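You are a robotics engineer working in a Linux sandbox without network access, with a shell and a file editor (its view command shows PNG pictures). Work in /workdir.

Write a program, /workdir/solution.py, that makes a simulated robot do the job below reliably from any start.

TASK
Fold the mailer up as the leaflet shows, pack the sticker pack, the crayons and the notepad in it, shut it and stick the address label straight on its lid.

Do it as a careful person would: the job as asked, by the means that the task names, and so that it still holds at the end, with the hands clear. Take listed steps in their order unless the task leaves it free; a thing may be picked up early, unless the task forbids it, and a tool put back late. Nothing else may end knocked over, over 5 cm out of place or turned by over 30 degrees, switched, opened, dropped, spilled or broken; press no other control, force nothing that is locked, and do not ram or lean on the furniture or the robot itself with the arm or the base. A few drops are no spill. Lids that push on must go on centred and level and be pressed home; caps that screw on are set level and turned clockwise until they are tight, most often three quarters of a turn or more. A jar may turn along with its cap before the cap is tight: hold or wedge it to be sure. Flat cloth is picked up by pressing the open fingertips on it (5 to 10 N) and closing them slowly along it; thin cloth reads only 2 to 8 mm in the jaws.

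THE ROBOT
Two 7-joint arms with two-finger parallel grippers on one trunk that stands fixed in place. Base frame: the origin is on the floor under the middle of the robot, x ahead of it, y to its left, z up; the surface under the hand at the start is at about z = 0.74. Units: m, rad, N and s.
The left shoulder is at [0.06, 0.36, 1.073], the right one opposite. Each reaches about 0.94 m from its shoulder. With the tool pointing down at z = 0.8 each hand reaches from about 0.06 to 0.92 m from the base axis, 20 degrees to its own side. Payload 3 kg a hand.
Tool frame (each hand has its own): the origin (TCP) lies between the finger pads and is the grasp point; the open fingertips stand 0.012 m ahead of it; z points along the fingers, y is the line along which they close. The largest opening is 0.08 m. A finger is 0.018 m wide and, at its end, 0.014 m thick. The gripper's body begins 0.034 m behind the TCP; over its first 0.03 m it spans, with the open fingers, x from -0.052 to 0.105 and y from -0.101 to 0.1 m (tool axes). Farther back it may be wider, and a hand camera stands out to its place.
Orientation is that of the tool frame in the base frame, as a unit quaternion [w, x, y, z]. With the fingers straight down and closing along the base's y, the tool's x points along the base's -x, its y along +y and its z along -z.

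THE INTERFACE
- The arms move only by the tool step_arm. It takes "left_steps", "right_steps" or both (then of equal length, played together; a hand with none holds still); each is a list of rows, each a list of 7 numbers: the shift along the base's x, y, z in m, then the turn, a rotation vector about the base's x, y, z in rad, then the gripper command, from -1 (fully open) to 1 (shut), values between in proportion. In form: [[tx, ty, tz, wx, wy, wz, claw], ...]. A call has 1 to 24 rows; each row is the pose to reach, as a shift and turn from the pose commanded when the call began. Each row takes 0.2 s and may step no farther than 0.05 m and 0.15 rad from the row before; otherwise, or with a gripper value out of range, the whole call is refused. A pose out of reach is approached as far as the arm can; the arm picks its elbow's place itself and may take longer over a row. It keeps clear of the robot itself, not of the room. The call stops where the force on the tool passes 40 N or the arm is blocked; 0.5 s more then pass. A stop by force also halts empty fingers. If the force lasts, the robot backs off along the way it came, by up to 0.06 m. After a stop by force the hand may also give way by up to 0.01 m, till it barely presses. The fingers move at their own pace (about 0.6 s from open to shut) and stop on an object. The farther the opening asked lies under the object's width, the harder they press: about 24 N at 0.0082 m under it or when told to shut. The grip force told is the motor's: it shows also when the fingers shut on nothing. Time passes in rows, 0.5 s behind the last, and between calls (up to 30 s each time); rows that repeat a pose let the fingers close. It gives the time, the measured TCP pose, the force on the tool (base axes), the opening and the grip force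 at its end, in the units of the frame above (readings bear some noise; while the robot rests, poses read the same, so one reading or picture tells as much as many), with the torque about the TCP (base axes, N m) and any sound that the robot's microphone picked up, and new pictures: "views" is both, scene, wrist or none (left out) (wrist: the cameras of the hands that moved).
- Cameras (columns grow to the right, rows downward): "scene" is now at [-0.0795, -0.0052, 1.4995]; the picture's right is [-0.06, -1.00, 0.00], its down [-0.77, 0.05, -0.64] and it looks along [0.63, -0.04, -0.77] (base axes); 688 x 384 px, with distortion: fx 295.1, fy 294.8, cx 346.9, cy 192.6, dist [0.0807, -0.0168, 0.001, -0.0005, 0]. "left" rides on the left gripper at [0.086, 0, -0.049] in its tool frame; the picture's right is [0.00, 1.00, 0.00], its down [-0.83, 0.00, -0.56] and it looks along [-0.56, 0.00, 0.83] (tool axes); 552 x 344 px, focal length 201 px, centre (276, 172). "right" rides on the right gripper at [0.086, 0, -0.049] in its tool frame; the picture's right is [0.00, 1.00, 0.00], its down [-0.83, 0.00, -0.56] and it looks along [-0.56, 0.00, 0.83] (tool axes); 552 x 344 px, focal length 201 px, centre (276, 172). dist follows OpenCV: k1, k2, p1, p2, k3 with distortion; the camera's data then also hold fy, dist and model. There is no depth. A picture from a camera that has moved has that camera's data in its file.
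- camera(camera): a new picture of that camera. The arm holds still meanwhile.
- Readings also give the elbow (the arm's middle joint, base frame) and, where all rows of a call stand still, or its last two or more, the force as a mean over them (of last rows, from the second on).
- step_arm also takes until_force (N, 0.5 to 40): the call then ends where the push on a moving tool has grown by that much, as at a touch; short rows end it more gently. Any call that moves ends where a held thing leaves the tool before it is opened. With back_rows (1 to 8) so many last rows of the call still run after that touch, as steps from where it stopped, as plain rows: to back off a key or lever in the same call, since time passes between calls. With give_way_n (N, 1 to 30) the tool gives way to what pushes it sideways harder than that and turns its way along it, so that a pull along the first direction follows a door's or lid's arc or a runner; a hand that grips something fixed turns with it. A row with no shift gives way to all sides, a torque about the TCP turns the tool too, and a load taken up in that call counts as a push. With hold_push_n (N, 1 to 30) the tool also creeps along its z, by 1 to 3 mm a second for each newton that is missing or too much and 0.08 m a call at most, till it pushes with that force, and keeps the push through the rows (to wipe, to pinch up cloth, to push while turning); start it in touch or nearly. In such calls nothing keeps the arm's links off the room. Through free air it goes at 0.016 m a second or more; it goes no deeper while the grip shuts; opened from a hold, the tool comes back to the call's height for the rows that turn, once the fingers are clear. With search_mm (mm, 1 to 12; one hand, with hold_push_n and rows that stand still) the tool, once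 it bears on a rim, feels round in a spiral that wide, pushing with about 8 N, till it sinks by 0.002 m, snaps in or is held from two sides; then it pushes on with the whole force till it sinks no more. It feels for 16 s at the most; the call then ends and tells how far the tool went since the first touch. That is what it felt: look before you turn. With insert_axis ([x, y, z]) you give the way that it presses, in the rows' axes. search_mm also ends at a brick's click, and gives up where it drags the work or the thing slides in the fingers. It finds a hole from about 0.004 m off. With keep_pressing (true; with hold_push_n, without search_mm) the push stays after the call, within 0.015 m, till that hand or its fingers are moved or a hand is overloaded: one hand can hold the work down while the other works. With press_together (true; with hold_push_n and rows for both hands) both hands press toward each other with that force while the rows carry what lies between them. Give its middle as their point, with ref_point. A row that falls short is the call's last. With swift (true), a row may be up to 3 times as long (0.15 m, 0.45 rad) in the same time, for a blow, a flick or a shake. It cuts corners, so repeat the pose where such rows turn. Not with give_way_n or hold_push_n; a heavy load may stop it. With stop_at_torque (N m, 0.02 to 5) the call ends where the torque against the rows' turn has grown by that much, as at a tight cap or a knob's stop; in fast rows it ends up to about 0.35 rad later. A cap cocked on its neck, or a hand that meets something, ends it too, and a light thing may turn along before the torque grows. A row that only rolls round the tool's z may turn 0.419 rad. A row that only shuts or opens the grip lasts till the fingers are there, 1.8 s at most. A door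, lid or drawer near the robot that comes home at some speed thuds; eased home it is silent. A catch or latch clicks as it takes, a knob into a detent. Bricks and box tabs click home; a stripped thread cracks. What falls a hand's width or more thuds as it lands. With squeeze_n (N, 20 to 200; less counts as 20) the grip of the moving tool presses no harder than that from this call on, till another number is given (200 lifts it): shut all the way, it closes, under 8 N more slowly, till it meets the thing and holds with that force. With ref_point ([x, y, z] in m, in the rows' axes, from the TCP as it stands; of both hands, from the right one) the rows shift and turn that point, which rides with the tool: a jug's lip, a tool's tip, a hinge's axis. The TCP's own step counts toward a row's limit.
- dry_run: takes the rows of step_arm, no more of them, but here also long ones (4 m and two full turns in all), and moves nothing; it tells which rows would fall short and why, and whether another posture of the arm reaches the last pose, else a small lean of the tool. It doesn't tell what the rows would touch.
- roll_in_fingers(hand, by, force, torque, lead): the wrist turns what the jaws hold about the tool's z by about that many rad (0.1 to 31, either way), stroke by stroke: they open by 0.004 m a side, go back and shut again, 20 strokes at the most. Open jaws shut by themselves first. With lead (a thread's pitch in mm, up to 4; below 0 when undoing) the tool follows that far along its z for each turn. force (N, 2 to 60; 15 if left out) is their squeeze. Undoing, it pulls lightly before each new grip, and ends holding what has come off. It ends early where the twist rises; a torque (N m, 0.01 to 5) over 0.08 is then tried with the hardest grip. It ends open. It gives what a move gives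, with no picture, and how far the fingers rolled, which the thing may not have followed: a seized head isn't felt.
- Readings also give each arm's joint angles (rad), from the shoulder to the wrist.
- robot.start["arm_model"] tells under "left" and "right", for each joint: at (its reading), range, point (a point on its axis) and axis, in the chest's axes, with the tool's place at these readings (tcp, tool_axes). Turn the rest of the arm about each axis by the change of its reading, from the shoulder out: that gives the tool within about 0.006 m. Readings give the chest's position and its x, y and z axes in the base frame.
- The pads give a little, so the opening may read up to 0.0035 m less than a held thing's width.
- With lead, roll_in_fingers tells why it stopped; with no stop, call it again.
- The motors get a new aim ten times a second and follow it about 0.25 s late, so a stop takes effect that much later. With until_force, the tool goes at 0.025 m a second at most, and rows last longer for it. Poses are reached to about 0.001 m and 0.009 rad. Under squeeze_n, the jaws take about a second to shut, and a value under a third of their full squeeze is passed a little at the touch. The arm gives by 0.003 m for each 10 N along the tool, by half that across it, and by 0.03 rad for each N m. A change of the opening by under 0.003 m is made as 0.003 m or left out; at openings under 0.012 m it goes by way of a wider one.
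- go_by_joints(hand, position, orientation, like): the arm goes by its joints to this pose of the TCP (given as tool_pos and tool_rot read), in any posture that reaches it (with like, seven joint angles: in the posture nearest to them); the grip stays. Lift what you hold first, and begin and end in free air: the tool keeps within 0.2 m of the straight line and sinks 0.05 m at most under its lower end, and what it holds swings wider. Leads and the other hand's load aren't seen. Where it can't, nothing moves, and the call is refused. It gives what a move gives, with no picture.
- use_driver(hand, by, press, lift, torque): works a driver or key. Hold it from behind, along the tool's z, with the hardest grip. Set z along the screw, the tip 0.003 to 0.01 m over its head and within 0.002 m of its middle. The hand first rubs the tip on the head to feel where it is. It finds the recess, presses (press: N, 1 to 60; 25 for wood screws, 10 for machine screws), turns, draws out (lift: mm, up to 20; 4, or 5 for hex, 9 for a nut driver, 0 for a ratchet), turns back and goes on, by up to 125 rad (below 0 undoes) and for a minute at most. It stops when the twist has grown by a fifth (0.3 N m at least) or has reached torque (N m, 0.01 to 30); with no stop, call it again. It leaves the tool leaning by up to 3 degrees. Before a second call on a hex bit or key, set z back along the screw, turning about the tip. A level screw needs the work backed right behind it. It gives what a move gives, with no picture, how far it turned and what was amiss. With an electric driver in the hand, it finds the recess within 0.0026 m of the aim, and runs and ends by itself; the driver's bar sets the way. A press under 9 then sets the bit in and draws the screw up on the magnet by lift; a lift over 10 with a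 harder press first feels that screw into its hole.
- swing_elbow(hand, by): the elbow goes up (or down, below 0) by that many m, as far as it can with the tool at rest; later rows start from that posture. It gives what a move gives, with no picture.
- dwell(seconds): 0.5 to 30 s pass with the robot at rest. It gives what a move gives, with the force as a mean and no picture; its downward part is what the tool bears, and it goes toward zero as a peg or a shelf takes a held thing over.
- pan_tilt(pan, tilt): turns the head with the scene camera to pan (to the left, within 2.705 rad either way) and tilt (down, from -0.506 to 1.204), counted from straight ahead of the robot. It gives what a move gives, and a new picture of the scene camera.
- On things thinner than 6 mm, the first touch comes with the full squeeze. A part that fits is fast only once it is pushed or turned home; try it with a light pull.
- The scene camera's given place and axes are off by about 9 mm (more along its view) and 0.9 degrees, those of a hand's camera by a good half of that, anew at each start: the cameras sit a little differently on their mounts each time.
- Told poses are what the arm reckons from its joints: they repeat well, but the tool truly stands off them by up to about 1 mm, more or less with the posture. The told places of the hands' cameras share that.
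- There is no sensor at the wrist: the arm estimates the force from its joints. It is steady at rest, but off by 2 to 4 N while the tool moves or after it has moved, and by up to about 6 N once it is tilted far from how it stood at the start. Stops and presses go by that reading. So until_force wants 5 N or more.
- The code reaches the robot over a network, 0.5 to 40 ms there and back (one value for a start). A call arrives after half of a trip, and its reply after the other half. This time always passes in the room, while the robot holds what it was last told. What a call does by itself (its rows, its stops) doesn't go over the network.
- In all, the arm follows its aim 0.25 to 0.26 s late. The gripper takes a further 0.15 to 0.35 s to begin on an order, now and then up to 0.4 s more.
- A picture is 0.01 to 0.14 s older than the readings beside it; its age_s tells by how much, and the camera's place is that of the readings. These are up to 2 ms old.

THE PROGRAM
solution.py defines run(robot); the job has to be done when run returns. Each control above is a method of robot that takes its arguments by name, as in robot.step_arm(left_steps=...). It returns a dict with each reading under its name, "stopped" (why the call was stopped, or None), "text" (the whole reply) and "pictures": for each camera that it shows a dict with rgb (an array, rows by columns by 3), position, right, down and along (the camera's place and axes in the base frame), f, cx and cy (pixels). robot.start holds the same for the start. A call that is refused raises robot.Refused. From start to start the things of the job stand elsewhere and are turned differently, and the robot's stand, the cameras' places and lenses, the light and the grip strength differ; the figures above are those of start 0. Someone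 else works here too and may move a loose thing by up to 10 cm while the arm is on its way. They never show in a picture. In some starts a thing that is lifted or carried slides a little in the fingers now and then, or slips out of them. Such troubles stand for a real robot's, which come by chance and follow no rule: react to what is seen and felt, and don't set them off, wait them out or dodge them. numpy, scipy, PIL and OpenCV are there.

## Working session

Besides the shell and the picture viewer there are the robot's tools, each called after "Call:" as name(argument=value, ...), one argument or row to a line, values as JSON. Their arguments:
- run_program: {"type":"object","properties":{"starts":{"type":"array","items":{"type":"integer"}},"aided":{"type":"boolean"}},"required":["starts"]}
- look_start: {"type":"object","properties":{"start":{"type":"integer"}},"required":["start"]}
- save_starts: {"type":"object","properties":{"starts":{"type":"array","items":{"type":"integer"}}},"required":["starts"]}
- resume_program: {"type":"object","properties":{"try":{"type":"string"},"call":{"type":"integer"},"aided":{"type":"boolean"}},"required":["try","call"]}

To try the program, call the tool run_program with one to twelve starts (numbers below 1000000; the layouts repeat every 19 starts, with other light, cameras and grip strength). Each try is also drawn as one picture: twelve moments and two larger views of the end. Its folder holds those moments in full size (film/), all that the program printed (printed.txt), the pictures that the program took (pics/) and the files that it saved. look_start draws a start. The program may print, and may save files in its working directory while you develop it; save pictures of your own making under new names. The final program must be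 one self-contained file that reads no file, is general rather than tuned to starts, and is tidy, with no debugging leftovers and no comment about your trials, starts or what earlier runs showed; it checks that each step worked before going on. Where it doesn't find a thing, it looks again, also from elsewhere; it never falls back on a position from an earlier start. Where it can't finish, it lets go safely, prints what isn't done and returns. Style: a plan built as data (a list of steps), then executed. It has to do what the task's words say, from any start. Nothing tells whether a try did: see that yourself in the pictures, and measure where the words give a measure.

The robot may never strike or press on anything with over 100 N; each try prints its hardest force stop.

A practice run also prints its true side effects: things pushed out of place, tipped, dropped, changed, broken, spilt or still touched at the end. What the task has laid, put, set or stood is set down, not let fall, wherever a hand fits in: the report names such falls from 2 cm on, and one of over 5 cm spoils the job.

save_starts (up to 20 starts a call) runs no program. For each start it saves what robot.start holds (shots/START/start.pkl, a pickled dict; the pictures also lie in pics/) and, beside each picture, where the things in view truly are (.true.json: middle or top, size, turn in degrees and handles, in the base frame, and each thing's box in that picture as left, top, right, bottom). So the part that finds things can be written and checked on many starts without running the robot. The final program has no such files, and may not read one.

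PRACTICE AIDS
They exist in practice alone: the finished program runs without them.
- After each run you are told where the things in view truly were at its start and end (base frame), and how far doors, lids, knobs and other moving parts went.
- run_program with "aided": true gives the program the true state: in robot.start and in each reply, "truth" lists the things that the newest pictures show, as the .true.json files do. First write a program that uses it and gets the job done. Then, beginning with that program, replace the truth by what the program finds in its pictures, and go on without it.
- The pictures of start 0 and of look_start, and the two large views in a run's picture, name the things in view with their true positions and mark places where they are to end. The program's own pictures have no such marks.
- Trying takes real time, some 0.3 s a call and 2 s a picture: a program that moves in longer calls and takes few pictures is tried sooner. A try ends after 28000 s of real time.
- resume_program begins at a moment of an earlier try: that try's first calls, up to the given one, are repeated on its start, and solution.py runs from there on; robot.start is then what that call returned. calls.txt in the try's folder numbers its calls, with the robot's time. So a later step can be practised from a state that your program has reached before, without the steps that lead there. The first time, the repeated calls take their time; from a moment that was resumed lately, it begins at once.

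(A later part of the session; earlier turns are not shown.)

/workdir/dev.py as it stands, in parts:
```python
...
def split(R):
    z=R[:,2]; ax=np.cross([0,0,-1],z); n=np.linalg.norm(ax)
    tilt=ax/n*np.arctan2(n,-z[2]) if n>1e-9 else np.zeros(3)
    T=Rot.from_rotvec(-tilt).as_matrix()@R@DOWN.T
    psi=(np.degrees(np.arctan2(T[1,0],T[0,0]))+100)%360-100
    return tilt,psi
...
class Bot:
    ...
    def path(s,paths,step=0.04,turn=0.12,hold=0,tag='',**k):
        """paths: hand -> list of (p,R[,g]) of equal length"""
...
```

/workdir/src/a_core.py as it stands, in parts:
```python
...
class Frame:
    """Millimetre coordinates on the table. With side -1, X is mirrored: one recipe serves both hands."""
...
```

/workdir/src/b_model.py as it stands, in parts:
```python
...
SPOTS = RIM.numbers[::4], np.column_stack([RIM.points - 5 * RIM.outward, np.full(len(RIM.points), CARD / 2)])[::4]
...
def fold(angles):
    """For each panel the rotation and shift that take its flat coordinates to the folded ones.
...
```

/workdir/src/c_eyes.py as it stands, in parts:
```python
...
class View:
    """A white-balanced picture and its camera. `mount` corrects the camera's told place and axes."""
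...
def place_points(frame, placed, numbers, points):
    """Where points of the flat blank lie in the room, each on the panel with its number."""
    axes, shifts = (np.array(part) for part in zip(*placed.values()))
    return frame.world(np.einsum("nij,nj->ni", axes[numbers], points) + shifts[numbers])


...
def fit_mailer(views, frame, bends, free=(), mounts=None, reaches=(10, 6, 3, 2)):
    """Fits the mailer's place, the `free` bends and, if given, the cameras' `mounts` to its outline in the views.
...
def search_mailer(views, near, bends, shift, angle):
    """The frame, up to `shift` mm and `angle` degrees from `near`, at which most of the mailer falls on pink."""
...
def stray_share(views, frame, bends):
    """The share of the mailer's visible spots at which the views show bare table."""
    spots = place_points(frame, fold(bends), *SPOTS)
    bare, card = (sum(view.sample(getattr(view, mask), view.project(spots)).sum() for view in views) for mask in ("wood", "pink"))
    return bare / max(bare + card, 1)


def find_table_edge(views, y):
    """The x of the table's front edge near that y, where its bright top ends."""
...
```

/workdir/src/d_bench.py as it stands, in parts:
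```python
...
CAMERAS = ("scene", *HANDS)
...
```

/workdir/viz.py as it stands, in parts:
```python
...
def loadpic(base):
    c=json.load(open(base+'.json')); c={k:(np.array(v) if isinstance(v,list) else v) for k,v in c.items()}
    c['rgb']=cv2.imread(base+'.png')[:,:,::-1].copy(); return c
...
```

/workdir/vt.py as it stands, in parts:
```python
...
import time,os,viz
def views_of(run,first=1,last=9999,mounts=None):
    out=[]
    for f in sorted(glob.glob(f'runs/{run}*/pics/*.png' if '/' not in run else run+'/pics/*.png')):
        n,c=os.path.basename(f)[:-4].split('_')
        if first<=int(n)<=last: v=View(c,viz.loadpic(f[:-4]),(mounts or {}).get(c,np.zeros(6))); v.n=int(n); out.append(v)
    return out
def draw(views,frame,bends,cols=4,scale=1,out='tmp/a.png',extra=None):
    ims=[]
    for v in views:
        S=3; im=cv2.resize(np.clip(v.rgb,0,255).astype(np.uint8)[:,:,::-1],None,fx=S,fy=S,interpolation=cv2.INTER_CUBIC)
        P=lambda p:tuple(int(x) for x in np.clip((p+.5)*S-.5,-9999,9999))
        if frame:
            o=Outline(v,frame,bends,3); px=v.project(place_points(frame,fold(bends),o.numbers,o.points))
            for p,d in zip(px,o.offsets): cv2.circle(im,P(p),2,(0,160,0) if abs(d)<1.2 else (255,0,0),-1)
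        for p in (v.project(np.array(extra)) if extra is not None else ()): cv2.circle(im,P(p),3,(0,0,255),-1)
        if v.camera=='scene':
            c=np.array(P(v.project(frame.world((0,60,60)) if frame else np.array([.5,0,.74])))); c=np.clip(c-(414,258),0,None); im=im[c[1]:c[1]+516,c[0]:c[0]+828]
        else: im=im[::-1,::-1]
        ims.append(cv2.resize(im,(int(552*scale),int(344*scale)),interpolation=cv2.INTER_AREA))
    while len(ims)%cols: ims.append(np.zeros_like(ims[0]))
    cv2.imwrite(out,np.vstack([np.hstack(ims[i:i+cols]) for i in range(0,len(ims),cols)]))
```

```bash
cd /workdir && grep -v '^      q' runs/052_start7/full.txt | cut -c1-150 | sed -n '12,125p'
```

```text
16 t=15 approach:760 l -130,15,121 F 0,-1,2 o0.0 | r 62,15,120 F -1,2,2 o0.0  
20 t=16 slide:834 l -129,15,9 F -1,-1,1 o0.0 | r 62,15,9 F -0,1,1 o0.0  
21 t=18 slide:835 l -130,15,5 F -2,-4,10 o0.0 | r 62,15,5 F -1,-1,11 o0.0  
22 t=23 slide:836 l -87,-78,5 F -6,5,8 o0.0 | r 102,-45,5 F -3,7,10 o0.0  
23 t=24 slide:836 l -85,-83,5 F -4,2,9 o0.0 | r 104,-47,5 F -2,5,11 o0.0  
24 t=25 slide:837 l -84,-85,90 F -1,0,-1 o0.0 | r 105,-50,89 F -0,1,-1 o0.0  
25 t=27 go_by_joints retire:682 l -412,-129,250 F -1,1,-0 o0.0 | r 105,-50,89 F -1,2,0 o0.0  
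26 t=30 go_by_joints retire:682 l -412,-129,250 F 0,0,0 o0.0 | r 383,22,250 F -2,3,1 o0.0  
27 t=31 retire:683 l -362,-120,199 F -1,-1,-2 o80.0 | r 334,12,200 F -1,1,0 o80.0  
28 t=32 go_by_joints retire:685 l -363,-120,200 F -2,-2,-0 o80.0 | r 334,12,200 F -1,1,0 o80.0  
29 t=32 go_by_joints retire:685 l -363,-120,200 F -1,-1,-0 o80.0 | r 334,12,200 F -1,1,0 o80.0  
  #32 t=32 at 0.443,-0.138,-1 [0.1, 0.97]  || M[-1,2,2 y-0.4 t0] bw~-1
33 t=34 approach:760 l -303,14,170 F -0,2,-1 o49.9 | r 212,17,170 F 0,1,0 o50.1  
34 t=35 approach:760 l -199,14,140 F -2,1,-2 o19.9 | r 122,16,140 F -0,1,0 o20.1  
35 t=36 approach:760 l -129,14,120 F 0,2,0 o0.0 | r 62,14,120 F 1,1,0 o0.0  
39 t=38 slide:834 l -130,15,10 F -1,0,2 o0.0 | r 62,15,8 F -1,-0,1 o0.0  
40 t=39 slide:835 l -130,15,5 F -2,-2,12 o0.0 | r 62,15,5 F 1,-2,13 o0.0  
41 t=41 slide:836 l -128,1,5 F -0,5,9 o0.0 | r 64,2,5 F 1,7,10 o0.0  
42 t=42 slide:837 l -128,-3,89 F -1,0,0 o0.0 | r 64,-1,90 F 0,1,-0 o0.0  
43 t=44 go_by_joints retire:682 l -458,-28,250 F -1,1,-1 o0.0 | r 64,-0,90 F 1,1,0 o0.0  
44 t=48 go_by_joints retire:682 l -458,-27,250 F 0,1,0 o0.0 | r 379,-18,250 F -1,1,0 o0.0  
45 t=49 retire:683 l -408,-27,200 F -1,-2,1 o80.0 | r 330,-19,200 F -1,1,-1 o79.6  
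46 t=50 go_by_joints retire:685 l -408,-27,200 F -1,0,1 o80.0 | r 330,-19,200 F -0,1,-0 o79.6  
47 t=50 go_by_joints retire:685 l -408,-27,200 F 0,-2,1 o80.0 | r 330,-19,200 F -0,1,-0 o79.6  
  #50 t=50 at 0.432,-0.140,0 [0.94]  || M[-1,2,2 y-0.2 t0] bw~-1
51 t=53 approach:760 l -270,2,160 F -1,0,1 o40.0 | r 195,1,160 F 1,1,-0 o40.2  
52 t=54 approach:760 l -130,14,120 F -1,1,-1 o0.0 | r 62,15,120 F 2,1,1 o0.0  
56 t=56 slide:834 l -130,15,9 F -2,-0,-1 o0.0 | r 62,15,9 F -1,2,1 o0.0  
57 t=57 slide:835 l -130,15,5 F -2,-3,10 o0.0 | r 62,14,5 F -0,-1,13 o0.0  
58 t=59 slide:836 l -130,13,5 F -1,3,9 o0.0 | r 62,12,5 F -1,6,12 o0.0  
59 t=61 slide:837 l -130,10,90 F 0,0,1 o0.0 | r 62,10,90 F -1,2,-0 o0.0  
60 t=63 go_by_joints retire:682 l -460,-11,250 F 1,1,0 o0.0 | r 62,10,90 F -1,2,-0 o0.0  
61 t=65 go_by_joints retire:682 l -460,-11,250 F 1,-1,-1 o0.0 | r 380,-14,250 F 0,1,0 o0.0  
62 t=66 retire:683 l -410,-11,200 F 0,-2,0 o79.8 | r 330,-14,200 F 1,0,0 o79.6  
63 t=67 go_by_joints retire:685 l -410,-11,200 F -0,-1,0 o79.8 | r 330,-14,200 F 0,-1,1 o79.6  
64 t=68 go_by_joints retire:685 l -410,-11,200 F -0,0,0 o79.8 | r 330,-14,200 F -1,1,0 o79.6  
  #67 t=68 at 0.430,-0.140,0 [0.96]  || M[-1,2,2 y-0.1 t0] bw~-1
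68 t=70 approach:760 l -285,87,177 F -1,-0,1 o79.8 | r 210,-16,180 F -1,2,-1 o50.5  
69 t=71 approach:760 l -162,183,155 F -2,0,1 o79.8 | r 90,-22,159 F -0,1,1 o21.6  
70 t=73 approach:760 l -70,255,139 F -2,1,2 o79.8 | r -24,-114,90 F -2,2,0 o0.0  
74 t=74 start_back_wall:943 l -69,255,70 F -0,1,-0 o79.8 | r -25,-113,9 F -1,1,0 o0.0  
75 t=76 start_back_wall:944 l -69,255,70 F -0,1,0 o79.8 | r -25,-114,-2 F -0,0,8 o0.0  
76 t=78 start_back_wall:945 l -31,255,70 F -3,1,0 o79.8 | r -25,-114,-2 F -1,-0,8 o0.0  
77 t=79 start_back_wall:946 l -31,255,70 F -3,1,-1 o79.8 | r -24,-113,20 F -1,1,-2 o0.0  
78 t=80 start_back_wall:947 l -31,255,70 F -4,1,-0 o79.8 | r 0,-25,44 F -1,1,-1 o0.0  
79 t=81 press:886 l -31,255,70 F -3,1,0 o79.8 | r -0,-26,9 F -0,2,2 o0.0  
80 t=82 press:887 l -31,255,69 F -2,3,-1 o79.8 | r -1,-25,4 F -0,1,5 o0.0 stopped in row 4 (right hand): the force on the tool passed its limit at 40 
  TROUBLE a move was stopped: stopped in row 4 (right hand): the force on the tool passed its limit at 40 N (the readings are from after the stop); th
81 t=84 back_off:1291 l -98,255,130 F -1,0,1 o79.8 | r -1,-25,4 F -1,1,2 o0.0  
82 t=86 back_off:1290 l -97,254,130 F 0,-0,1 o79.8 | r -1,-25,4 F -1,1,1 o30.0  
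83 t=87 back_off:1291 l -98,255,130 F -1,-0,-0 o79.8 | r -1,-26,93 F -0,1,-1 o30.0  
84 t=90 go_by_joints retire:682 l -460,-9,251 F 1,1,0 o79.8 | r -1,-26,93 F -0,1,-1 o30.0  
85 t=92 retire:683 l -432,-9,222 F -1,0,-0 o79.8 | r 184,-17,152 F -1,2,0 o58.0  
86 t=93 retire:683 l -410,-9,201 F -1,0,-1 o79.8 | r 330,-11,199 F -2,1,0 o80.0  
87 t=94 go_by_joints retire:685 l -410,-9,200 F -1,1,0 o79.8 | r 330,-11,199 F -1,1,-0 o80.0  
88 t=95 go_by_joints retire:685 l -410,-9,200 F -1,0,0 o79.8 | r 330,-11,201 F -1,1,-1 o80.0  
89 t=96 go_by_joints retire:682 l -410,-9,200 F -1,0,-1 o79.8 | r 380,-11,250 F -1,0,-1 o80.0  
90 t=98 retire:683 l -410,-9,200 F -0,1,-1 o79.8 | r 330,-10,200 F -0,1,0 o80.0  
91 t=98 go_by_joints retire:685 l -410,-9,200 F -0,1,-1 o79.8 | r 330,-10,200 F -1,1,0 o80.0  
  #94 t=98 at 0.429,-0.138,1 [0.94]  || M[-1,2,2 y0.5 t0] bw~1
== 1 lift the lid off the table (call 94, t=98, AGAIN)
95 t=100 approach:760 l -284,89,178 F -1,1,1 o79.8 | r 211,-17,179 F -0,1,1 o51.0  
96 t=102 approach:760 l -161,184,155 F -1,1,-1 o79.8 | r 91,-21,158 F 1,1,1 o21.7  
97 t=104 approach:760 l -69,255,140 F -3,-1,0 o79.8 | r -25,-113,90 F 0,2,-0 o0.0  
101 t=105 start_back_wall:943 l -70,255,69 F -2,1,0 o79.8 | r -25,-113,9 F 0,2,1 o0.0  
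102 t=107 start_back_wall:944 l -70,255,70 F -1,0,0 o79.8 | r -25,-113,-2 F 1,1,7 o0.0  
103 t=109 start_back_wall:945 l -31,255,69 F -1,0,-0 o79.8 | r -25,-114,-2 F 1,0,8 o0.0  
104 t=110 start_back_wall:946 l -31,255,69 F -1,0,-1 o79.8 | r -25,-114,20 F -1,2,-1 o0.0  
105 t=111 start_back_wall:947 l -31,255,69 F -2,-1,1 o79.8 | r 1,-25,43 F -2,1,0 o0.0  
106 t=112 press:886 l -31,255,69 F -2,-1,1 o79.8 | r 0,-25,9 F 0,2,3 o0.0  
107 t=113 press:887 l -31,255,69 F -2,-1,1 o80.0 | r -0,-25,3 F 1,-3,15 o0.0  
108 t=117 start_back_wall:949 l -31,161,187 F -1,1,1 o80.0 | r -0,-25,3 F 1,-2,15 o0.0  
109 t=121 start_back_wall:951 l -131,250,84 F -0,1,0 o79.8 | r -0,-25,3 F 2,-2,15 o0.0  
110 t=123 start_back_wall:952 l -131,250,173 F -2,0,1 o79.8 | r -0,-24,122 F -0,0,1 o0.0  
111 t=126 go_by_joints retire:682 l -458,-5,250 F -1,1,-2 o79.8 | r -1,-24,123 F -0,1,-1 o0.0  
112 t=127 retire:683 l -430,-5,222 F -0,1,0 o79.8 | r 183,-18,166 F -2,2,0 o43.9  
113 t=129 retire:683 l -408,-6,200 F -1,-1,-1 o79.8 | r 329,-13,200 F -1,1,-0 o80.0  
114 t=130 go_by_joints retire:685 l -408,-5,200 F -1,-0,-1 o79.8 | r 329,-12,200 F -1,1,-1 o80.0  
115 t=131 go_by_joints retire:685 l -408,-5,200 F -1,-0,-1 o79.8 | r 329,-12,200 F -1,0,-0 o80.0  
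  #118 t=131 at 0.427,-0.138,0 [0.94] BW:22 L:0 B:0 || M[-1,2,2 y-0.2 t0] bw~21
== 2 fold up the front wall (call 118, t=131)
119 t=132 approach:760 l -352,-25,177 F -0,-1,0 o67.8 | r 284,-6,186 F 1,2,-0 o67.9  
120 t=134 approach:760 l -296,-43,156 F 1,-2,-0 o55.8 | r 239,-4,172 F -0,1,-0 o55.9  
121 t=135 approach:760 l -240,-62,133 F 1,3,-1 o43.8 | r 193,-2,159 F 0,2,0 o43.9  
122 t=137 approach:760 l -184,-80,112 F -1,-0,0 o31.8 | r 147,1,145 F 1,2,-0 o31.9  
123 t=138 approach:760 l -128,-100,90 F -1,1,1 o19.8 | r 101,4,131 F 2,1,1 o19.9  
124 t=139 approach:760 l -72,-119,67 F -1,-0,-1 o7.6 | r 56,6,118 F 1,2,1 o8.9  
125 t=141 approach:760 l -34,-131,54 F 0,2,-1 o0.0 | r 25,8,109 F 2,2,2 o0.0  
129 t=142 raise_front_wall:987 l -35,-119,-16 F -1,-1,-3 o0.0 | r 25,8,39 F 1,1,2 o0.0  
130 t=143 press:886 l -35,-119,-16 F -1,0,-2 o0.0 | r 25,8,14 F 1,1,0 o0.0  
131 t=144 press:887 l -35,-119,-16 F -1,0,-2 o0.0 | r 25,8,9 F 1,-6,24 o0.0  
132 t=148 raise_front_wall:990 l -33,-30,36 F 0,0,-0 o0.0 | r 24,11,9 F -0,0,7 o0.0 stopped in row 16 (right hand): the force on the tool passed its l
  TROUBLE a move was stopped: stopped in row 16 (right hand): the force on the tool passed its limit at 40 N (the readings are from after the stop); t
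133 t=150 back_off:1290 l -34,-30,36 F -2,-1,2 o29.8 | r 24,11,9 F 0,1,2 o0.0  
134 t=151 back_off:1291 l -35,-92,99 F -1,2,-0 o30.0 | r 24,11,9 F -0,1,1 o0.0  
135 t=153 back_off:1290 l -34,-92,99 F -1,2,0 o30.0 | r 24,11,9 F -0,1,1 o30.0  
136 t=155 back_off:1291 l -34,-92,99 F -1,2,0 o30.0 | r 25,72,76 F 1,1,-1 o30.0  
137 t=157 go_by_joints retire:682 l -458,-5,249 F 0,-0,0 o30.0 | r 24,71,76 F 1,1,-1 o30.0  
138 t=160 go_by_joints retire:682 l -458,-5,250 F -0,-0,-0 o30.0 | r 381,-9,250 F -2,2,0 o30.0  
139 t=161 retire:683 l -408,-5,200 F -2,0,1 o79.6 | r 330,-9,200 F -0,2,0 o79.5  
140 t=162 go_by_joints retire:685 l -408,-6,200 F -1,-1,2 o79.6 | r 330,-9,200 F 0,1,1 o79.5  
141 t=163 go_by_joints retire:685 l -408,-6,200 F -1,0,-1 o79.6 | r 330,-8,200 F -0,2,0 o79.5  
142 t=164 go_by_joints retire:682 l -408,-5,200 F -2,1,-1 o79.6 | r 380,-9,251 F -0,1,1 o79.5  
143 t=165 retire:683 l -408,-6,200 F -1,-2,-1 o79.6 | r 331,-9,200 F -1,1,-0 o79.5  
144 t=166 go_by_joints retire:685 l -408,-6,200 F -0,-1,-1 o79.6 | r 331,-9,200 F -1,1,-0 o79.5  
148 t=168 go_by_joints retire:682 l -408,-5,200 F -1,-1,1 o79.6 | r 380,-59,300 F -0,1,0 o79.5  
149 t=169 retire:683 l -409,-55,250 F 1,2,-2 o79.6 | r 330,-59,250 F 1,1,-0 o79.5  
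150 t=170 go_by_joints retire:685 l -409,-56,250 F 1,2,-1 o79.6 | r 330,-58,250 F 2,1,0 o79.5  
154 t=172 go_by_joints retire:682 l -408,-56,250 F -1,2,-1 o79.6 | r 380,-109,350 F -1,3,-0 o79.5  
155 t=173 retire:683 l -408,-106,300 F 0,0,2 o79.6 | r 330,-109,300 F 1,1,1 o79.5  
156 t=174 swing_elbow retire:683 l -408,-106,300 F 0,0,1 o79.6 | r 330,-109,300 F 1,1,0 o79.5  
157 t=174 go_by_joints retire:685 l -408,-106,300 F 1,-1,1 o79.6 | r 330,-109,300 F 1,2,0 o79.5  
  #160 t=174 at 0.440,-0.143,-1 [0.33, 0.35, 0.62, 0.56, 0.85] BW:18 L:1 B:-0 || M[-0,2,2 y0.3 t0] bw~19
== 2 fold up the front wall (call 160, t=174, AGAIN)
```

```bash
cd /workdir && ls runs | sed -n '30,60p' | tr '\n' ' '; grep -n -A22 'def wall_pusher' runs/050*/solution.py | cut -c1-170; grep -A1 'raise_front_wall\|press:887' runs/052_start3/full.txt | cut -c1-150;  grep -A1 'raise_front_wall:990\|^131 \|retire' runs/052_start7/full.txt | cut -c1-150 | sed -n '1,12p;60,80p'
```

```text
031_start0 032_start0 033_start0 034_start0 035_start0 036_start0 037_start0 038_start0 039_start0 040_start0 041_start0 042_start0 043_start0 044_start0 045_start0 046_start0 047_start0 048_start0 049_start0 050_start0 051_start0 051_start1 051_start15 051_start3 051_start4 051_start5 052_start0 052_start3 052_start5 052_start7 416:    def wall_pusher(self, hand, angle, gap=0.0):
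417-        """The pose of a finger under the front wall, bent by `angle`."""
418-        along, normal = (np.array([0, -np.cos(a), np.sin(a)]) for a in np.radians([angle, angle + 90]))
419-        axes = attitude(AHEAD, np.interp(angle, [0, 20], [30, 43]), BEHIND)
420-        at = np.array([35, -58, 1.5]) - (1.5 + gap) * normal
421-        at += 58 * along + 10 * axes[:, 2] if angle < 45 else 46 * along
422-        return self.mailer.of(hand).pose(at, axes, point=leading_corner(axes, normal))
423-
424-    def raise_front_wall(self, hand):
425-        arms, helper = self.arms, OTHER[hand]
426-        holder = self.mailer.of(helper).pose((25, 15, CARD), attitude(BEHIND, 42, AHEAD), point=(-9, 0, FINGERTIP))
427-        under = self.wall_pusher(hand, -1, 2)
428-        before = shifted(under, -12 * self.mailer.axes[:, 1])
429-        arms.move({hand: [raised(before, 70), before, under], helper: [raised(holder, 100), raised(holder, 30)]})
430-        self.press(helper, holder, 24)
431-        arms.go(hand, *[self.wall_pusher(hand, a) for a in span(0, 143, 10)], pace=12)
432-        self.note("deep")
433-        arms.wait(SET_TIME)
434-        self.note("held")
435-        arms.go(hand, *[self.wall_pusher(hand, a, 2) for a in span(143, 70, 10)], pace=20)
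436-        arms.move({hand: [raised(self.wall_pusher(hand, 70, 10), 70), self.parked(hand)],
437-                   helper: [raised(holder, 120), self.parked(helper)]})
438-
158 t=167 press:887 l -31,255,70 F 2,-1,-2 o80.0 | r -0,-25,3 F 3,-3,9 o0.0  
      q [ 0.5  0.8 -0.2  1.6  1.4  0.9 -0.6] [ 0.7  0.5  0.   2.4 -0.   0.2  0.8]
--
180 t=196 raise_front_wall:987 l -36,-118,-16 F 2,-0,1 o0.0 | r 25,9,39 F 2,-1,-1 o0.0  
      q [ 0.8  0.5  0.2  2.4 -1.8  0.5 -0.5] [ 0.7  0.7 -0.2  1.9  0.5  1.3  0.2]
--
182 t=198 press:887 l -36,-119,-16 F 2,-1,1 o0.0 | r 25,8,8 F 6,-6,18 o0.0  
      q [ 0.8  0.5  0.2  2.4 -1.8  0.5 -0.5] [ 0.7  0.7 -0.2  1.9  0.5  1.3  0.2]
183 t=202 raise_front_wall:990 l -35,-23,33 F 1,-8,-0 o0.0 | r 24,12,8 F 0,2,15 o0.0  
      q [ 0.8  0.4  0.1  2.4 -1.9  0.6 -0.5] [ 0.7  0.7 -0.2  1.8  0.5  1.3  0.2]
184 t=227 dwell raise_front_wall:991 l -35,-22,34 F 2,-5,0 o0.0 | r 24,12,8 F 0,3,14 o0.0  
      q [ 0.8  0.4  0.1  2.4 -1.9  0.6 -0.5] [ 0.7  0.7 -0.2  1.8  0.5  1.3  0.2]
185 t=230 raise_front_wall:992 l -36,-83,37 F 3,3,1 o0.0 | r 24,12,8 F 0,3,14 o0.0  
      q [ 0.9  0.4  0.2  2.5 -1.8  0.7 -0.4] [ 0.7  0.7 -0.2  1.8  0.5  1.3  0.2]
186 t=231 raise_front_wall:994 l -105,-92,144 F 2,1,-0 o0.0 | r 96,8,159 F 1,1,-0 o0.0  
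      q [ 0.8 -0.1  0.2  2.8 -1.6  0.6 -0.7] [ 0.7  0.4 -0.3  2.   0.3  1.5  0.2]
--
202 t=246 press:887 l -328,-18,200 F 1,-2,0 o79.8 | r 188,-0,3 F 2,-2,12 o70.2  
      q [ 0.5 -0.4 -0.4  2.8 -0.2  0.7 -0.4] [ 0.6  0.4 -0.2  2.7  0.5  0.1 -1.6]
1 t=2 retire:683 l -339,-100,240 F 1,-1,-0 o80.0 | r 340,-100,240 F -1,2,-0 o80.0  
      q [ 0.1 -0.5 -0.   2.8 -0.   0.9  0.1] [ 0.  -0.5  0.   2.8  0.   0.9  0. ]
--
25 t=27 go_by_joints retire:682 l -412,-129,250 F -1,1,-0 o0.0 | r 105,-50,89 F -1,2,0 o0.0  
      q [ 0.6 -0.4 -0.5  2.6 -0.2  0.9 -0.4] [ 0.1  0.1  0.3  2.7  0.6  0.3 -1.7]
26 t=30 go_by_joints retire:682 l -412,-129,250 F 0,0,0 o0.0 | r 383,22,250 F -2,3,1 o0.0  
      q [ 0.6 -0.4 -0.5  2.6 -0.2  0.9 -0.4] [ 0.5 -0.4 -0.8  2.6 -0.4  0.9 -0.7]
27 t=31 retire:683 l -362,-120,199 F -1,-1,-2 o80.0 | r 334,12,200 F -1,1,0 o80.0  
      q [ 0.6 -0.2 -0.4  2.7 -0.1  0.7 -0.4] [ 0.6 -0.3 -0.8  2.7 -0.3  0.7 -0.6]
28 t=32 go_by_joints retire:685 l -363,-120,200 F -2,-2,-0 o80.0 | r 334,12,200 F -1,1,0 o80.0  
      q [ 0.5 -0.2 -0.3  2.7 -0.1  0.7 -0.4] [ 0.6 -0.3 -0.8  2.7 -0.3  0.7 -0.6]
29 t=32 go_by_joints retire:685 l -363,-120,200 F -1,-1,-0 o80.0 | r 334,12,200 F -1,1,0 o80.0  
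114 t=130 go_by_joints retire:685 l -408,-5,200 F -1,-0,-1 o79.8 | r 329,-12,200 F -1,1,-1 o80.0  
      q [ 0.5 -0.4 -0.3  2.8 -0.1  0.7 -0.3] [ 0.3 -0.4 -0.7  2.8 -0.4  0.7 -0.7]
115 t=131 go_by_joints retire:685 l -408,-5,200 F -1,-0,-1 o79.8 | r 329,-12,200 F -1,0,-0 o80.0  
      q [ 0.5 -0.4 -0.3  2.8 -0.2  0.7 -0.3] [ 0.4 -0.4 -0.8  2.7 -0.4  0.8 -0.7]
--
131 t=144 press:887 l -35,-119,-16 F -1,0,-2 o0.0 | r 25,8,9 F 1,-6,24 o0.0  
      q [ 1.   0.6  0.1  2.2 -1.5  0.5 -0.7] [ 0.7  0.7 -0.3  2.   0.5  1.2  0. ]
132 t=148 raise_front_wall:990 l -33,-30,36 F 0,0,-0 o0.0 | r 24,11,9 F -0,0,7 o0.0 stopped in row 16 (right hand): the force on the tool passed its l
      q [ 1.   0.6  0.   2.1 -1.6  0.7 -0.7] [ 0.7  0.7 -0.3  2.   0.5  1.2  0. ]
--
137 t=157 go_by_joints retire:682 l -458,-5,249 F 0,-0,0 o30.0 | r 24,71,76 F 1,1,-1 o30.0  
      q [ 0.6 -0.5 -0.5  2.7 -0.3  0.9 -0.4] [ 0.7  0.6 -0.4  1.9  0.4  1.4  0.1]
138 t=160 go_by_joints retire:682 l -458,-5,250 F -0,-0,-0 o30.0 | r 381,-9,250 F -2,2,0 o30.0  
      q [ 0.6 -0.5 -0.5  2.7 -0.3  0.9 -0.4] [ 0.3 -0.5 -0.7  2.6 -0.4  0.9 -0.8]
139 t=161 retire:683 l -408,-5,200 F -2,0,1 o79.6 | r 330,-9,200 F -0,2,0 o79.5  
      q [ 0.6 -0.4 -0.4  2.8 -0.2  0.7 -0.3] [ 0.3 -0.4 -0.7  2.8 -0.4  0.8 -0.7]
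140 t=162 go_by_joints retire:685 l -408,-6,200 F -1,-1,2 o79.6 | r 330,-9,200 F 0,1,1 o79.5  
      q [ 0.5 -0.4 -0.3  2.8 -0.2  0.7 -0.3] [ 0.3 -0.4 -0.7  2.8 -0.4  0.8 -0.7]
141 t=163 go_by_joints retire:685 l -408,-6,200 F -1,0,-1 o79.6 | r 330,-8,200 F -0,2,0 o79.5  
      q [ 0.5 -0.4 -0.3  2.8 -0.2  0.7 -0.3] [ 0.4 -0.4 -0.8  2.7 -0.4  0.8 -0.7]
142 t=164 go_by_joints retire:682 l -408,-5,200 F -2,1,-1 o79.6 | r 380,-9,251 F -0,1,1 o79.5  
```

View /workdir/runs/052_start7/film.png

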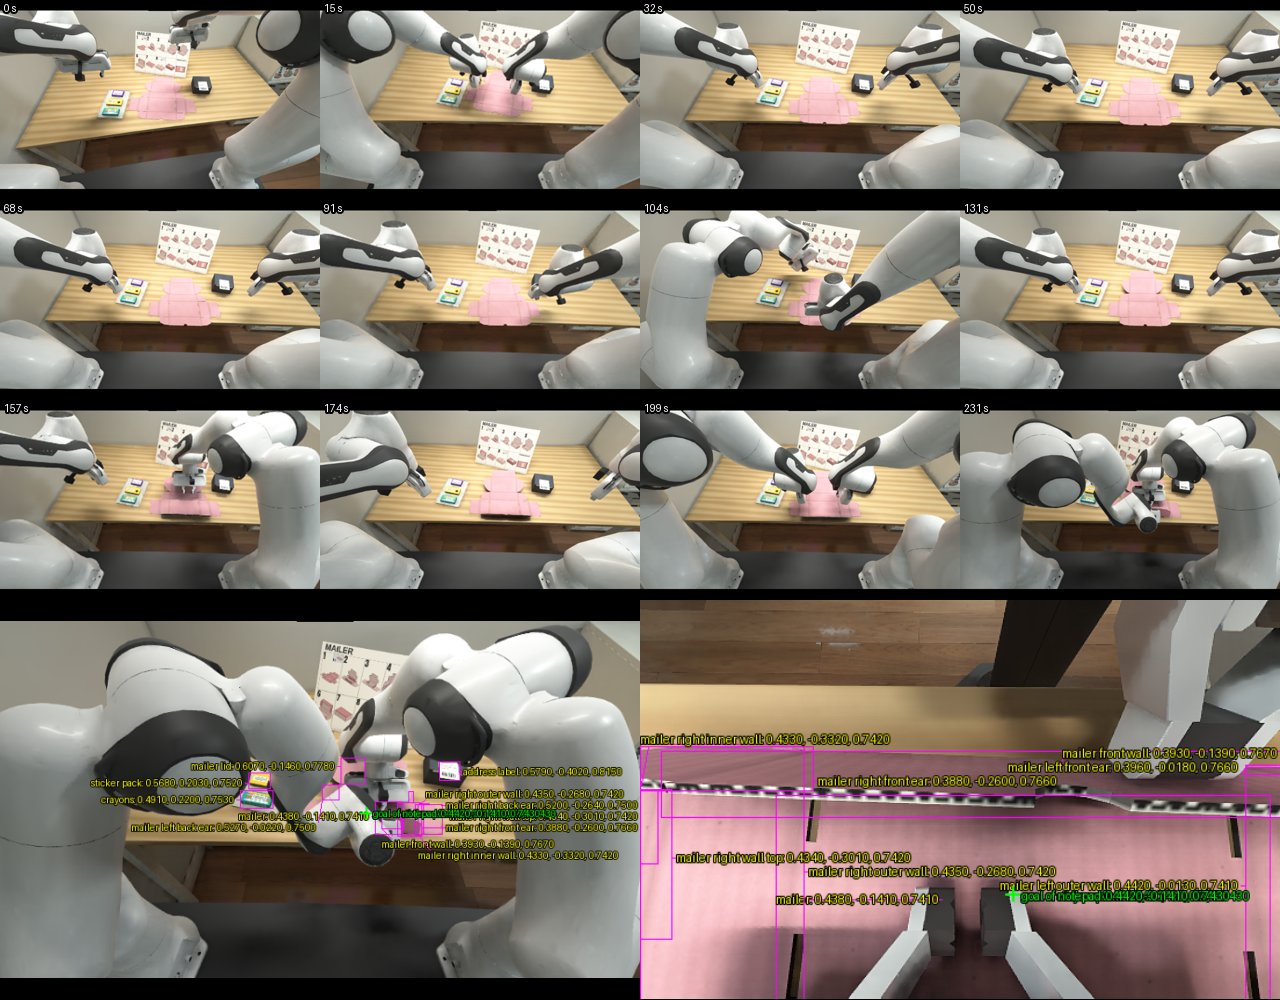

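```bash
cd /workdir && cat > tmp/s.py <<'EOF'
exec(open('vt.py').read())
mounts={c:np.zeros(6) for c in CAMERAS}
V=views_of('runs/052_start0',1,19); print([(v.n,v.camera) for v in V])
m=search_mailer(V[:3],Frame((.5,0,.74),-90),{},240,180); print(m.origin,m.yaw)
m,_,sh=fit_mailer(V,m,{},mounts=mounts,reaches=(14,10,6,3,2,2)); print(m.origin,m.yaw,sh,mounts)
print(find_table_edge(V,m.origin[1]),[find_table_edge([v],m.origin[1]) for v in V])
draw(V,m,{},cols=3,scale=.8,extra=[[.29,y,.74] for y in np.linspace(-.4,.2,13)])
EOF
python3 tmp/s.py
```

```text
[(2, 'scene'), (3, 'scene'), (4, 'left'), (5, 'right'), (9, 'left'), (10, 'right'), (15, 'left'), (16, 'right')]
[ 0.56 -0.08  0.74] -230.0
[ 0.58180645 -0.07996465  0.74      ] -230.2524577100132 0.1601423487544484 {'scene': array([ 3.30088308,  0.43756154, 19.77834453, -0.80289399,  0.35384605,
       -0.34892858]), 'left': array([ 3.02244855, -4.13777418, 17.80184957,  0.39800804, -0.55449044,
        0.19955278]), 'right': array([ 2.601515  , -0.95398306,  2.63542433,  0.19599354, -0.10169241,
       -0.18587743])}
0.2910946311153618 [np.float64(0.29240816545704235), np.float64(0.2924111339525363), np.float64(0.2893718783420242), np.float64(0.2925935078666554), np.float64(0.2864117819696912), np.float64(0.2920093763295839), np.float64(0.290567476283602), np.float64(0.2929837287217593)]
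```

View /workdir/tmp/a.png

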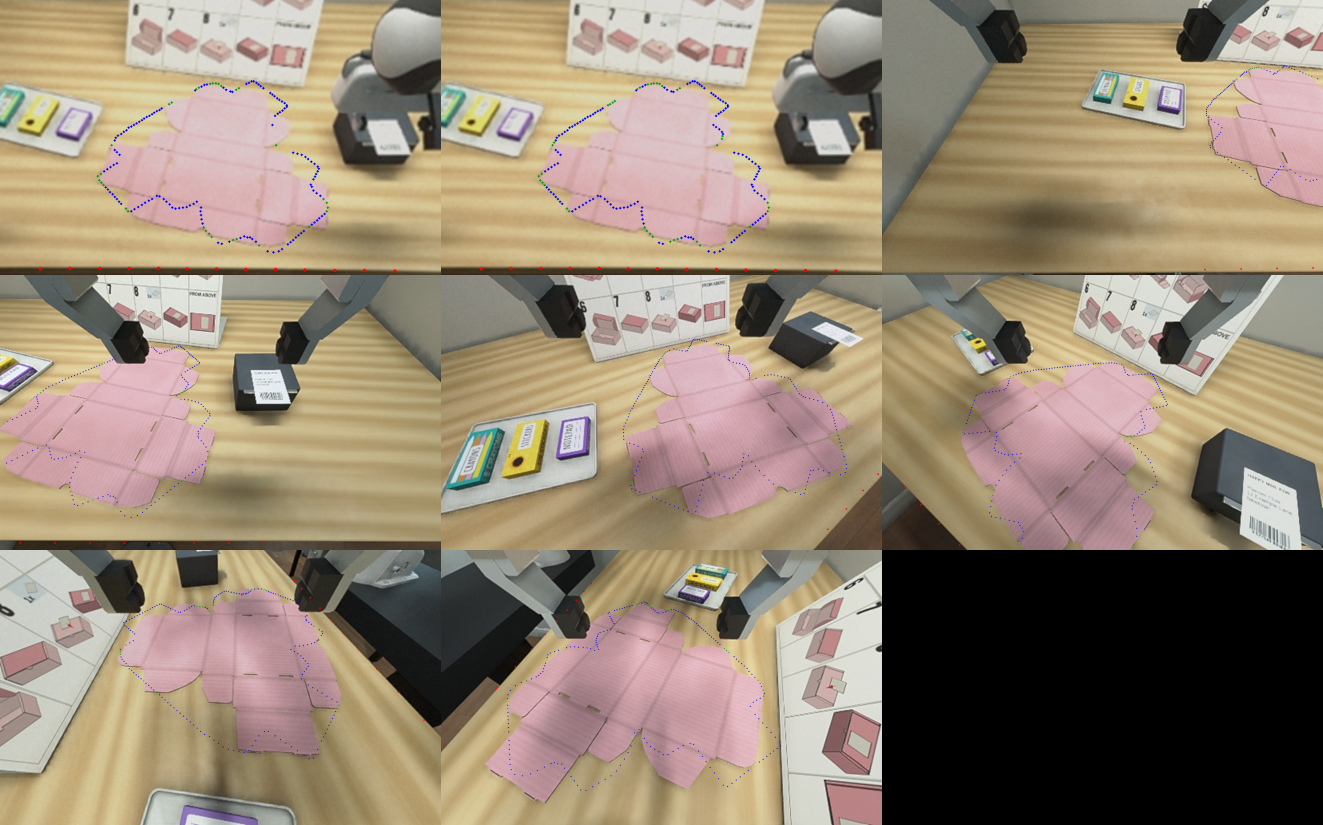

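```bash
cd /workdir && cat > tmp/s.py <<'EOF'
exec(open('vt.py').read())
V=views_of('runs/052_start0',3,5)
cv2.imwrite('tmp/a.png',np.hstack([cv2.resize(np.uint8(np.dstack([v.wood*100,v.pink*255,v.pink*255])),(552,344)) for v in V]))
for r in ('052_start0','052_start3','052_start5','052_start7','051_start1','051_start15','051_start4'):
    V=views_of('runs/'+r,1,9); k=[v.camera for v in V].index('left'); V=V[k-1:k+2]; t=time.time()
    G=[search_mailer(V,Frame((.5,0,.74),a),{},240,30) for a in range(0,360,60)]; t1=time.time()
    F=[fit_mailer(V,g,{},mounts={c:0 for c in CAMERAS},reaches=(14,10,6,3)) for g in G]
    print(r,[(round(f[0].yaw),round(f[2],2)) for f in F],t1-t,time.time()-t1)
EOF
python3 tmp/s.py
```

```text
052_start0 [(19, np.float64(0.17)), (24, np.float64(0.18)), (132, np.float64(0.16)), (146, np.float64(0.13)), (256, np.float64(0.99)), (256, np.float64(0.99))] 1.9221818447113037 0.7905316352844238
052_start3 [(25, np.float64(0.98)), (25, np.float64(0.98)), (142, np.float64(0.18)), (142, np.float64(0.18)), (259, np.float64(0.17)), (259, np.float64(0.17))] 1.9688408374786377 0.8379578590393066
052_start5 [(41, np.float64(0.16)), (52, np.float64(0.17)), (159, np.float64(0.15)), (164, np.float64(0.17)), (289, np.float64(0.98)), (289, np.float64(0.98))] 1.9507391452789307 0.7590219974517822
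052_start7 [(23, np.float64(0.17)), (24, np.float64(0.17)), (144, np.float64(0.12)), (140, np.float64(0.16)), (259, np.float64(0.95)), (259, np.float64(0.95))] 1.7717955112457275 0.7601978778839111
051_start1 [(36, np.float64(0.19)), (36, np.float64(0.21)), (155, np.float64(0.21)), (153, np.float64(0.21)), (282, np.float64(0.98)), (282, np.float64(0.98))] 1.7708804607391357 0.8120503425598145
051_start15 [(28, np.float64(0.16)), (28, np.float64(0.16)), (135, np.float64(0.18)), (136, np.float64(0.17)), (261, np.float64(0.98)), (261, np.float64(0.98))] 2.001664876937866 0.8043911457061768
051_start4 [(-13, np.float64(0.18)), (93, np.float64(0.22)), (93, np.float64(0.21)), (220, np.float64(0.97)), (220, np.float64(0.97)), (344, np.float64(0.16))] 2.0423524379730225 0.8221409320831299
```

View /workdir/tmp/a.png

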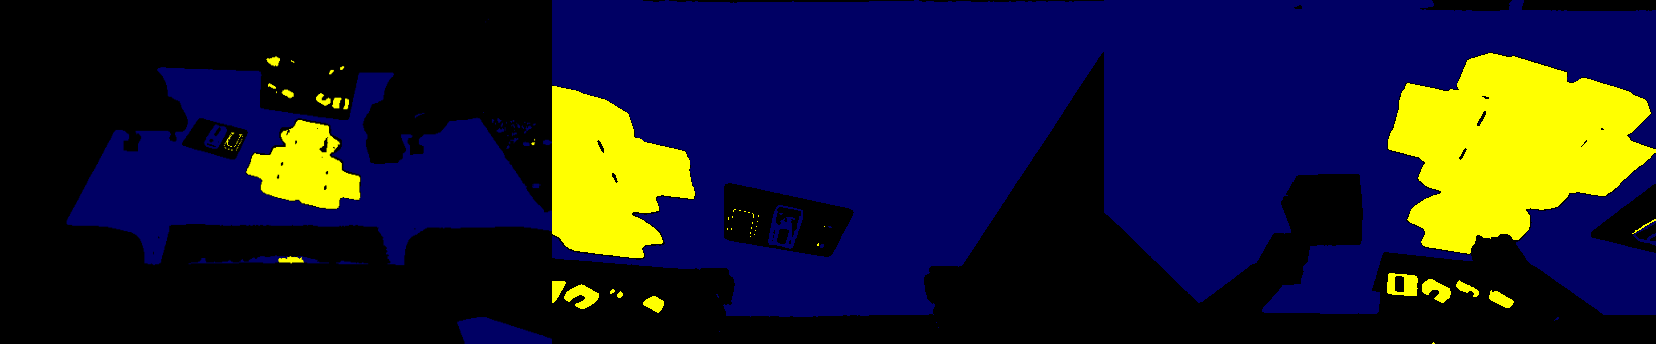

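```bash
cd /workdir && cat >> vt.py <<'EOF'
import pickle,zlib
def state(run,name):
    st=pickle.loads(zlib.decompress(open(f'runs/{run}/state{name}.pkl','rb').read())); j=st['job']; j['mailer']=Frame(*j['mailer'][1:]); return j
EOF
grep -v '^      q' runs/052_start3/full.txt | cut -c1-150 | sed -n '/== 3/,$p' | head -48; cat > tmp/s.py <<'EOF'
exec(open('vt.py').read())
j=state('052_start3','04'); print(j['bends'],j['mounts'])
V=views_of('runs/052_start3',221,235,j['mounts']); print([(v.n,v.camera,round(stray_share([v],j['mailer'],j['bends']),3)) for v in V])
draw(V,j['mailer'],j['bends'],cols=3,scale=.8,extra=place_points(j['mailer'],fold(j['bends']),*SPOTS))
EOF
python3 tmp/s.py
```

```text
== 3 fold up the back wall (call 195, t=239)
196 t=240 approach:760 l -328,-18,200 F 0,-0,-0 o79.8 | r 270,-5,167 F 1,-0,0 o76.0  
197 t=242 approach:760 l -328,-18,200 F 1,-1,-1 o79.8 | r 209,-1,134 F -0,-1,-1 o73.0  
198 t=243 approach:760 l -328,-18,200 F 1,-1,-1 o79.8 | r 188,-0,123 F 1,-1,-1 o70.1  
201 t=244 press:886 l -328,-18,200 F 1,-2,0 o79.8 | r 188,-1,8 F 0,1,0 o70.1  
202 t=246 press:887 l -328,-18,200 F 1,-2,0 o79.8 | r 188,-0,3 F 2,-2,12 o70.2  
203 t=247 raise_back_wall:962 l -233,108,175 F 3,1,0 o44.8 | r 188,-0,3 F 1,-3,12 o70.2  
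204 t=249 raise_back_wall:962 l -139,233,151 F 0,-0,-1 o9.4 | r 188,-0,3 F 2,-3,13 o70.2  
205 t=250 raise_back_wall:962 l -115,265,35 F 4,-1,0 o0.0 | r 188,-0,3 F 2,-2,12 o70.1  
206 t=251 raise_back_wall:963 l -71,267,36 F -2,2,2 o0.0 | r 188,-0,3 F 3,-3,12 o70.2  
207 t=257 raise_back_wall:965 l -53,91,198 F 2,0,-0 o0.0 | r 188,0,3 F 1,-2,12 o70.1  
208 t=258 raise_back_wall:965 l -13,34,180 F 1,1,0 o0.0 | r 188,0,3 F 0,-2,11 o70.1  
209 t=260 raise_back_wall:965 l 4,-3,129 F 0,1,-1 o0.0 | r 188,0,3 F 0,-1,11 o70.1  
210 t=262 raise_back_wall:965 l 1,-44,56 F 2,3,3 o0.0 | r 187,0,3 F 0,-2,12 o70.2  
211 t=288 dwell raise_back_wall:966 l 1,-45,56 F 3,0,1 o0.0 | r 187,0,3 F 0,-1,11 o70.2  
212 t=290 raise_back_wall:967 l -9,30,174 F 3,-0,1 o0.0 | r 187,0,3 F -0,-1,11 o70.2  
213 t=292 raise_back_wall:967 l -50,87,198 F 3,-0,1 o0.0 | r 187,0,3 F 1,-1,11 o70.1  
214 t=293 raise_back_wall:967 l -58,97,197 F 4,-0,1 o0.0 | r 187,0,3 F -0,-1,11 o70.1  
215 t=294 raise_back_wall:968 l -178,97,196 F 2,-1,-1 o0.0 | r 189,0,113 F 0,2,-2 o70.1  
216 t=297 go_by_joints retire:682 l -380,-18,250 F 1,0,-1 o0.0 | r 188,0,113 F 0,1,-2 o70.1  
217 t=298 go_by_joints retire:682 l -380,-18,250 F 2,-0,-2 o0.0 | r 381,-8,250 F 0,-0,-1 o70.1  
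218 t=299 retire:683 l -330,-18,199 F 1,-0,0 o79.8 | r 330,-9,200 F 0,1,0 o80.0  
219 t=300 go_by_joints retire:685 l -329,-17,201 F 1,-0,1 o79.8 | r 330,-9,200 F 0,1,0 o80.0  
220 t=301 go_by_joints retire:685 l -330,-18,200 F 1,-0,0 o79.8 | r 330,-9,200 F 0,1,0 o80.0  
  #223 t=301 at 0.420,-0.026,0 [0.79] BW:81 L:14 || M[3,3,2 y-0.2 t0] bw~84 RLW=-3
== 4 fold in the right ears (call 223, t=301)
224 t=303 take_hold:856 l -331,-49,249 F 3,-1,-0 o79.8 | r 332,-2,200 F 1,-1,-1 o80.0  
225 t=304 swing_elbow take_hold:856 l -330,-49,250 F 3,-2,-0 o79.8 | r 332,-2,200 F 1,-1,-2 o80.0  
226 t=307 go_by_joints take_hold:857 l -101,-101,118 F 1,1,0 o79.8 | r 332,-2,200 F 1,-1,-1 o80.0  
227 t=308 approach:760 l -67,-77,88 F 2,-2,0 o55.8 | r 332,-2,200 F 1,-0,-0 o80.0  
  TROUBLE the mailer is no longer where it was
230 t=310 back_off:1291 l -118,-77,162 F 4,0,-1 o55.8 | r 332,-2,200 F 0,-0,0 o80.0  
231 t=313 go_by_joints retire:682 l -380,1,250 F 2,-1,0 o55.8 | r 332,-2,200 F -0,-1,1 o80.0  
232 t=314 go_by_joints retire:682 l -380,1,251 F 2,-1,-1 o55.8 | r 380,-2,250 F 0,0,-1 o80.0  
233 t=315 retire:683 l -330,1,200 F 1,1,-0 o79.8 | r 330,-2,200 F 1,1,0 o80.0  
234 t=316 go_by_joints retire:685 l -330,1,200 F 2,1,-0 o79.8 | r 330,-2,200 F 1,1,0 o80.0  
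235 t=317 go_by_joints retire:685 l -330,1,200 F 1,1,-0 o79.8 | r 330,-2,200 F 0,1,0 o80.0  
236 t=318 go_by_joints retire:682 l -380,1,250 F 1,-1,-1 o79.8 | r 329,-2,200 F -0,1,-0 o80.0  
237 t=319 go_by_joints retire:682 l -380,1,250 F 1,-0,-2 o79.8 | r 380,-2,250 F -1,-1,-0 o80.0  
238 t=320 retire:683 l -331,1,200 F 2,-0,-0 o79.8 | r 330,-2,200 F -1,0,-0 o80.0  
239 t=321 go_by_joints retire:685 l -331,1,200 F 3,-1,0 o79.8 | r 330,-2,200 F -1,0,-0 o80.0  
240 t=322 go_by_joints retire:685 l -330,1,200 F 1,-1,0 o79.8 | r 330,-2,200 F -0,0,-0 o80.0  
Traceback (most recent call last):
  File "solution.py", line 1480, in practise
    try: undone=execute(job,[marked(k,p) for k,p in enumerate(plan or PLAN)][first:last+1])
                ~~~~~~~^^^^^^^^^^^^^^^^^^^^^^^^^^^^^^^^^^^^^^^^^^^^^^^^^^^^^^^^^^^^^^^^^^^^
  File "solution.py", line 1342, in execute
    job.back_off()
{'back wall': np.float64(80.99881263221998), 'lid': np.float64(14.077659582067822), 'base': 0, 'front wall': np.float64(84.0)} {'scene': array([ 1.81843402, -2.89766819,  0.78078353, -0.07526559,  0.06520345,
       -0.09094081]), 'left': array([ 0.05699552, -0.68370702, -4.33818102,  0.54034705, -0.40725621,
       -0.31207911]), 'right': array([-0.6877543 , -2.91312155, -3.86976922, -0.24142603,  0.47235996,
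        0.37376781])}
[(221, 'scene', np.float32(0.342)), (222, 'right', np.float32(0.149))]
```

View /workdir/tmp/a.png

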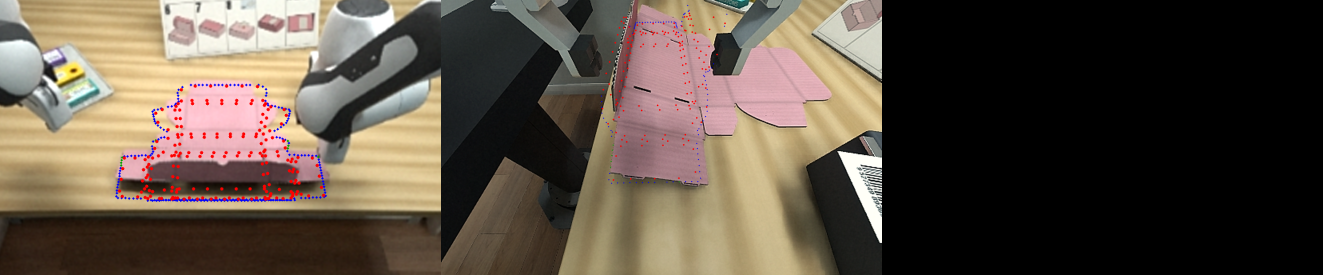

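```bash
cd /workdir && python3 - <<'EOF'
s=open('vt.py').read()
a=s.index('def views_of'); b=s.index('def draw')
s=s[:a]+'''def pics_of(run):
    run=run if run.startswith('runs/') else glob.glob(f'runs/{run}*')[0]
    calls=[int(l.split()[0]) for l in open(run+'/calls.txt') if l.split()[-1] in('camera','pan_tilt')]
    files=[f for f in sorted(glob.glob(run+'/pics/*.png'),key=lambda f:int(os.path.basename(f).split('_')[0])) if not os.path.basename(f).startswith('000')]
    return list(zip(calls[len(calls)-len(files):],files))
def views_of(run,first=1,last=9999,mounts=None,cams=CAMERAS):
    out=[]
    for n,f in pics_of(run):
        c=os.path.basename(f)[:-4].split('_')[1]
        if first<=n<=last and c in cams: v=View(c,viz.loadpic(f[:-4]),(mounts or {}).get(c,np.zeros(6))); v.n=n; out.append(v)
    return out
'''+s[b:]
open('vt.py','w').write(s)
EOF
python3 tmp/s.py
```

```text
{'back wall': np.float64(80.99881263221998), 'lid': np.float64(14.077659582067822), 'base': 0, 'front wall': np.float64(84.0)} {'scene': array([ 1.81843402, -2.89766819,  0.78078353, -0.07526559,  0.06520345,
       -0.09094081]), 'left': array([ 0.05699552, -0.68370702, -4.33818102,  0.54034705, -0.40725621,
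       -0.31207911]), 'right': array([-0.6877543 , -2.91312155, -3.86976922, -0.24142603,  0.47235996,
        0.37376781])}
[(221, 'scene', np.float32(0.025)), (222, 'left', np.float32(0.024)), (223, 'right', np.float32(0.021)), (228, 'scene', np.float32(0.027)), (229, 'left', np.float32(0.138))]
```

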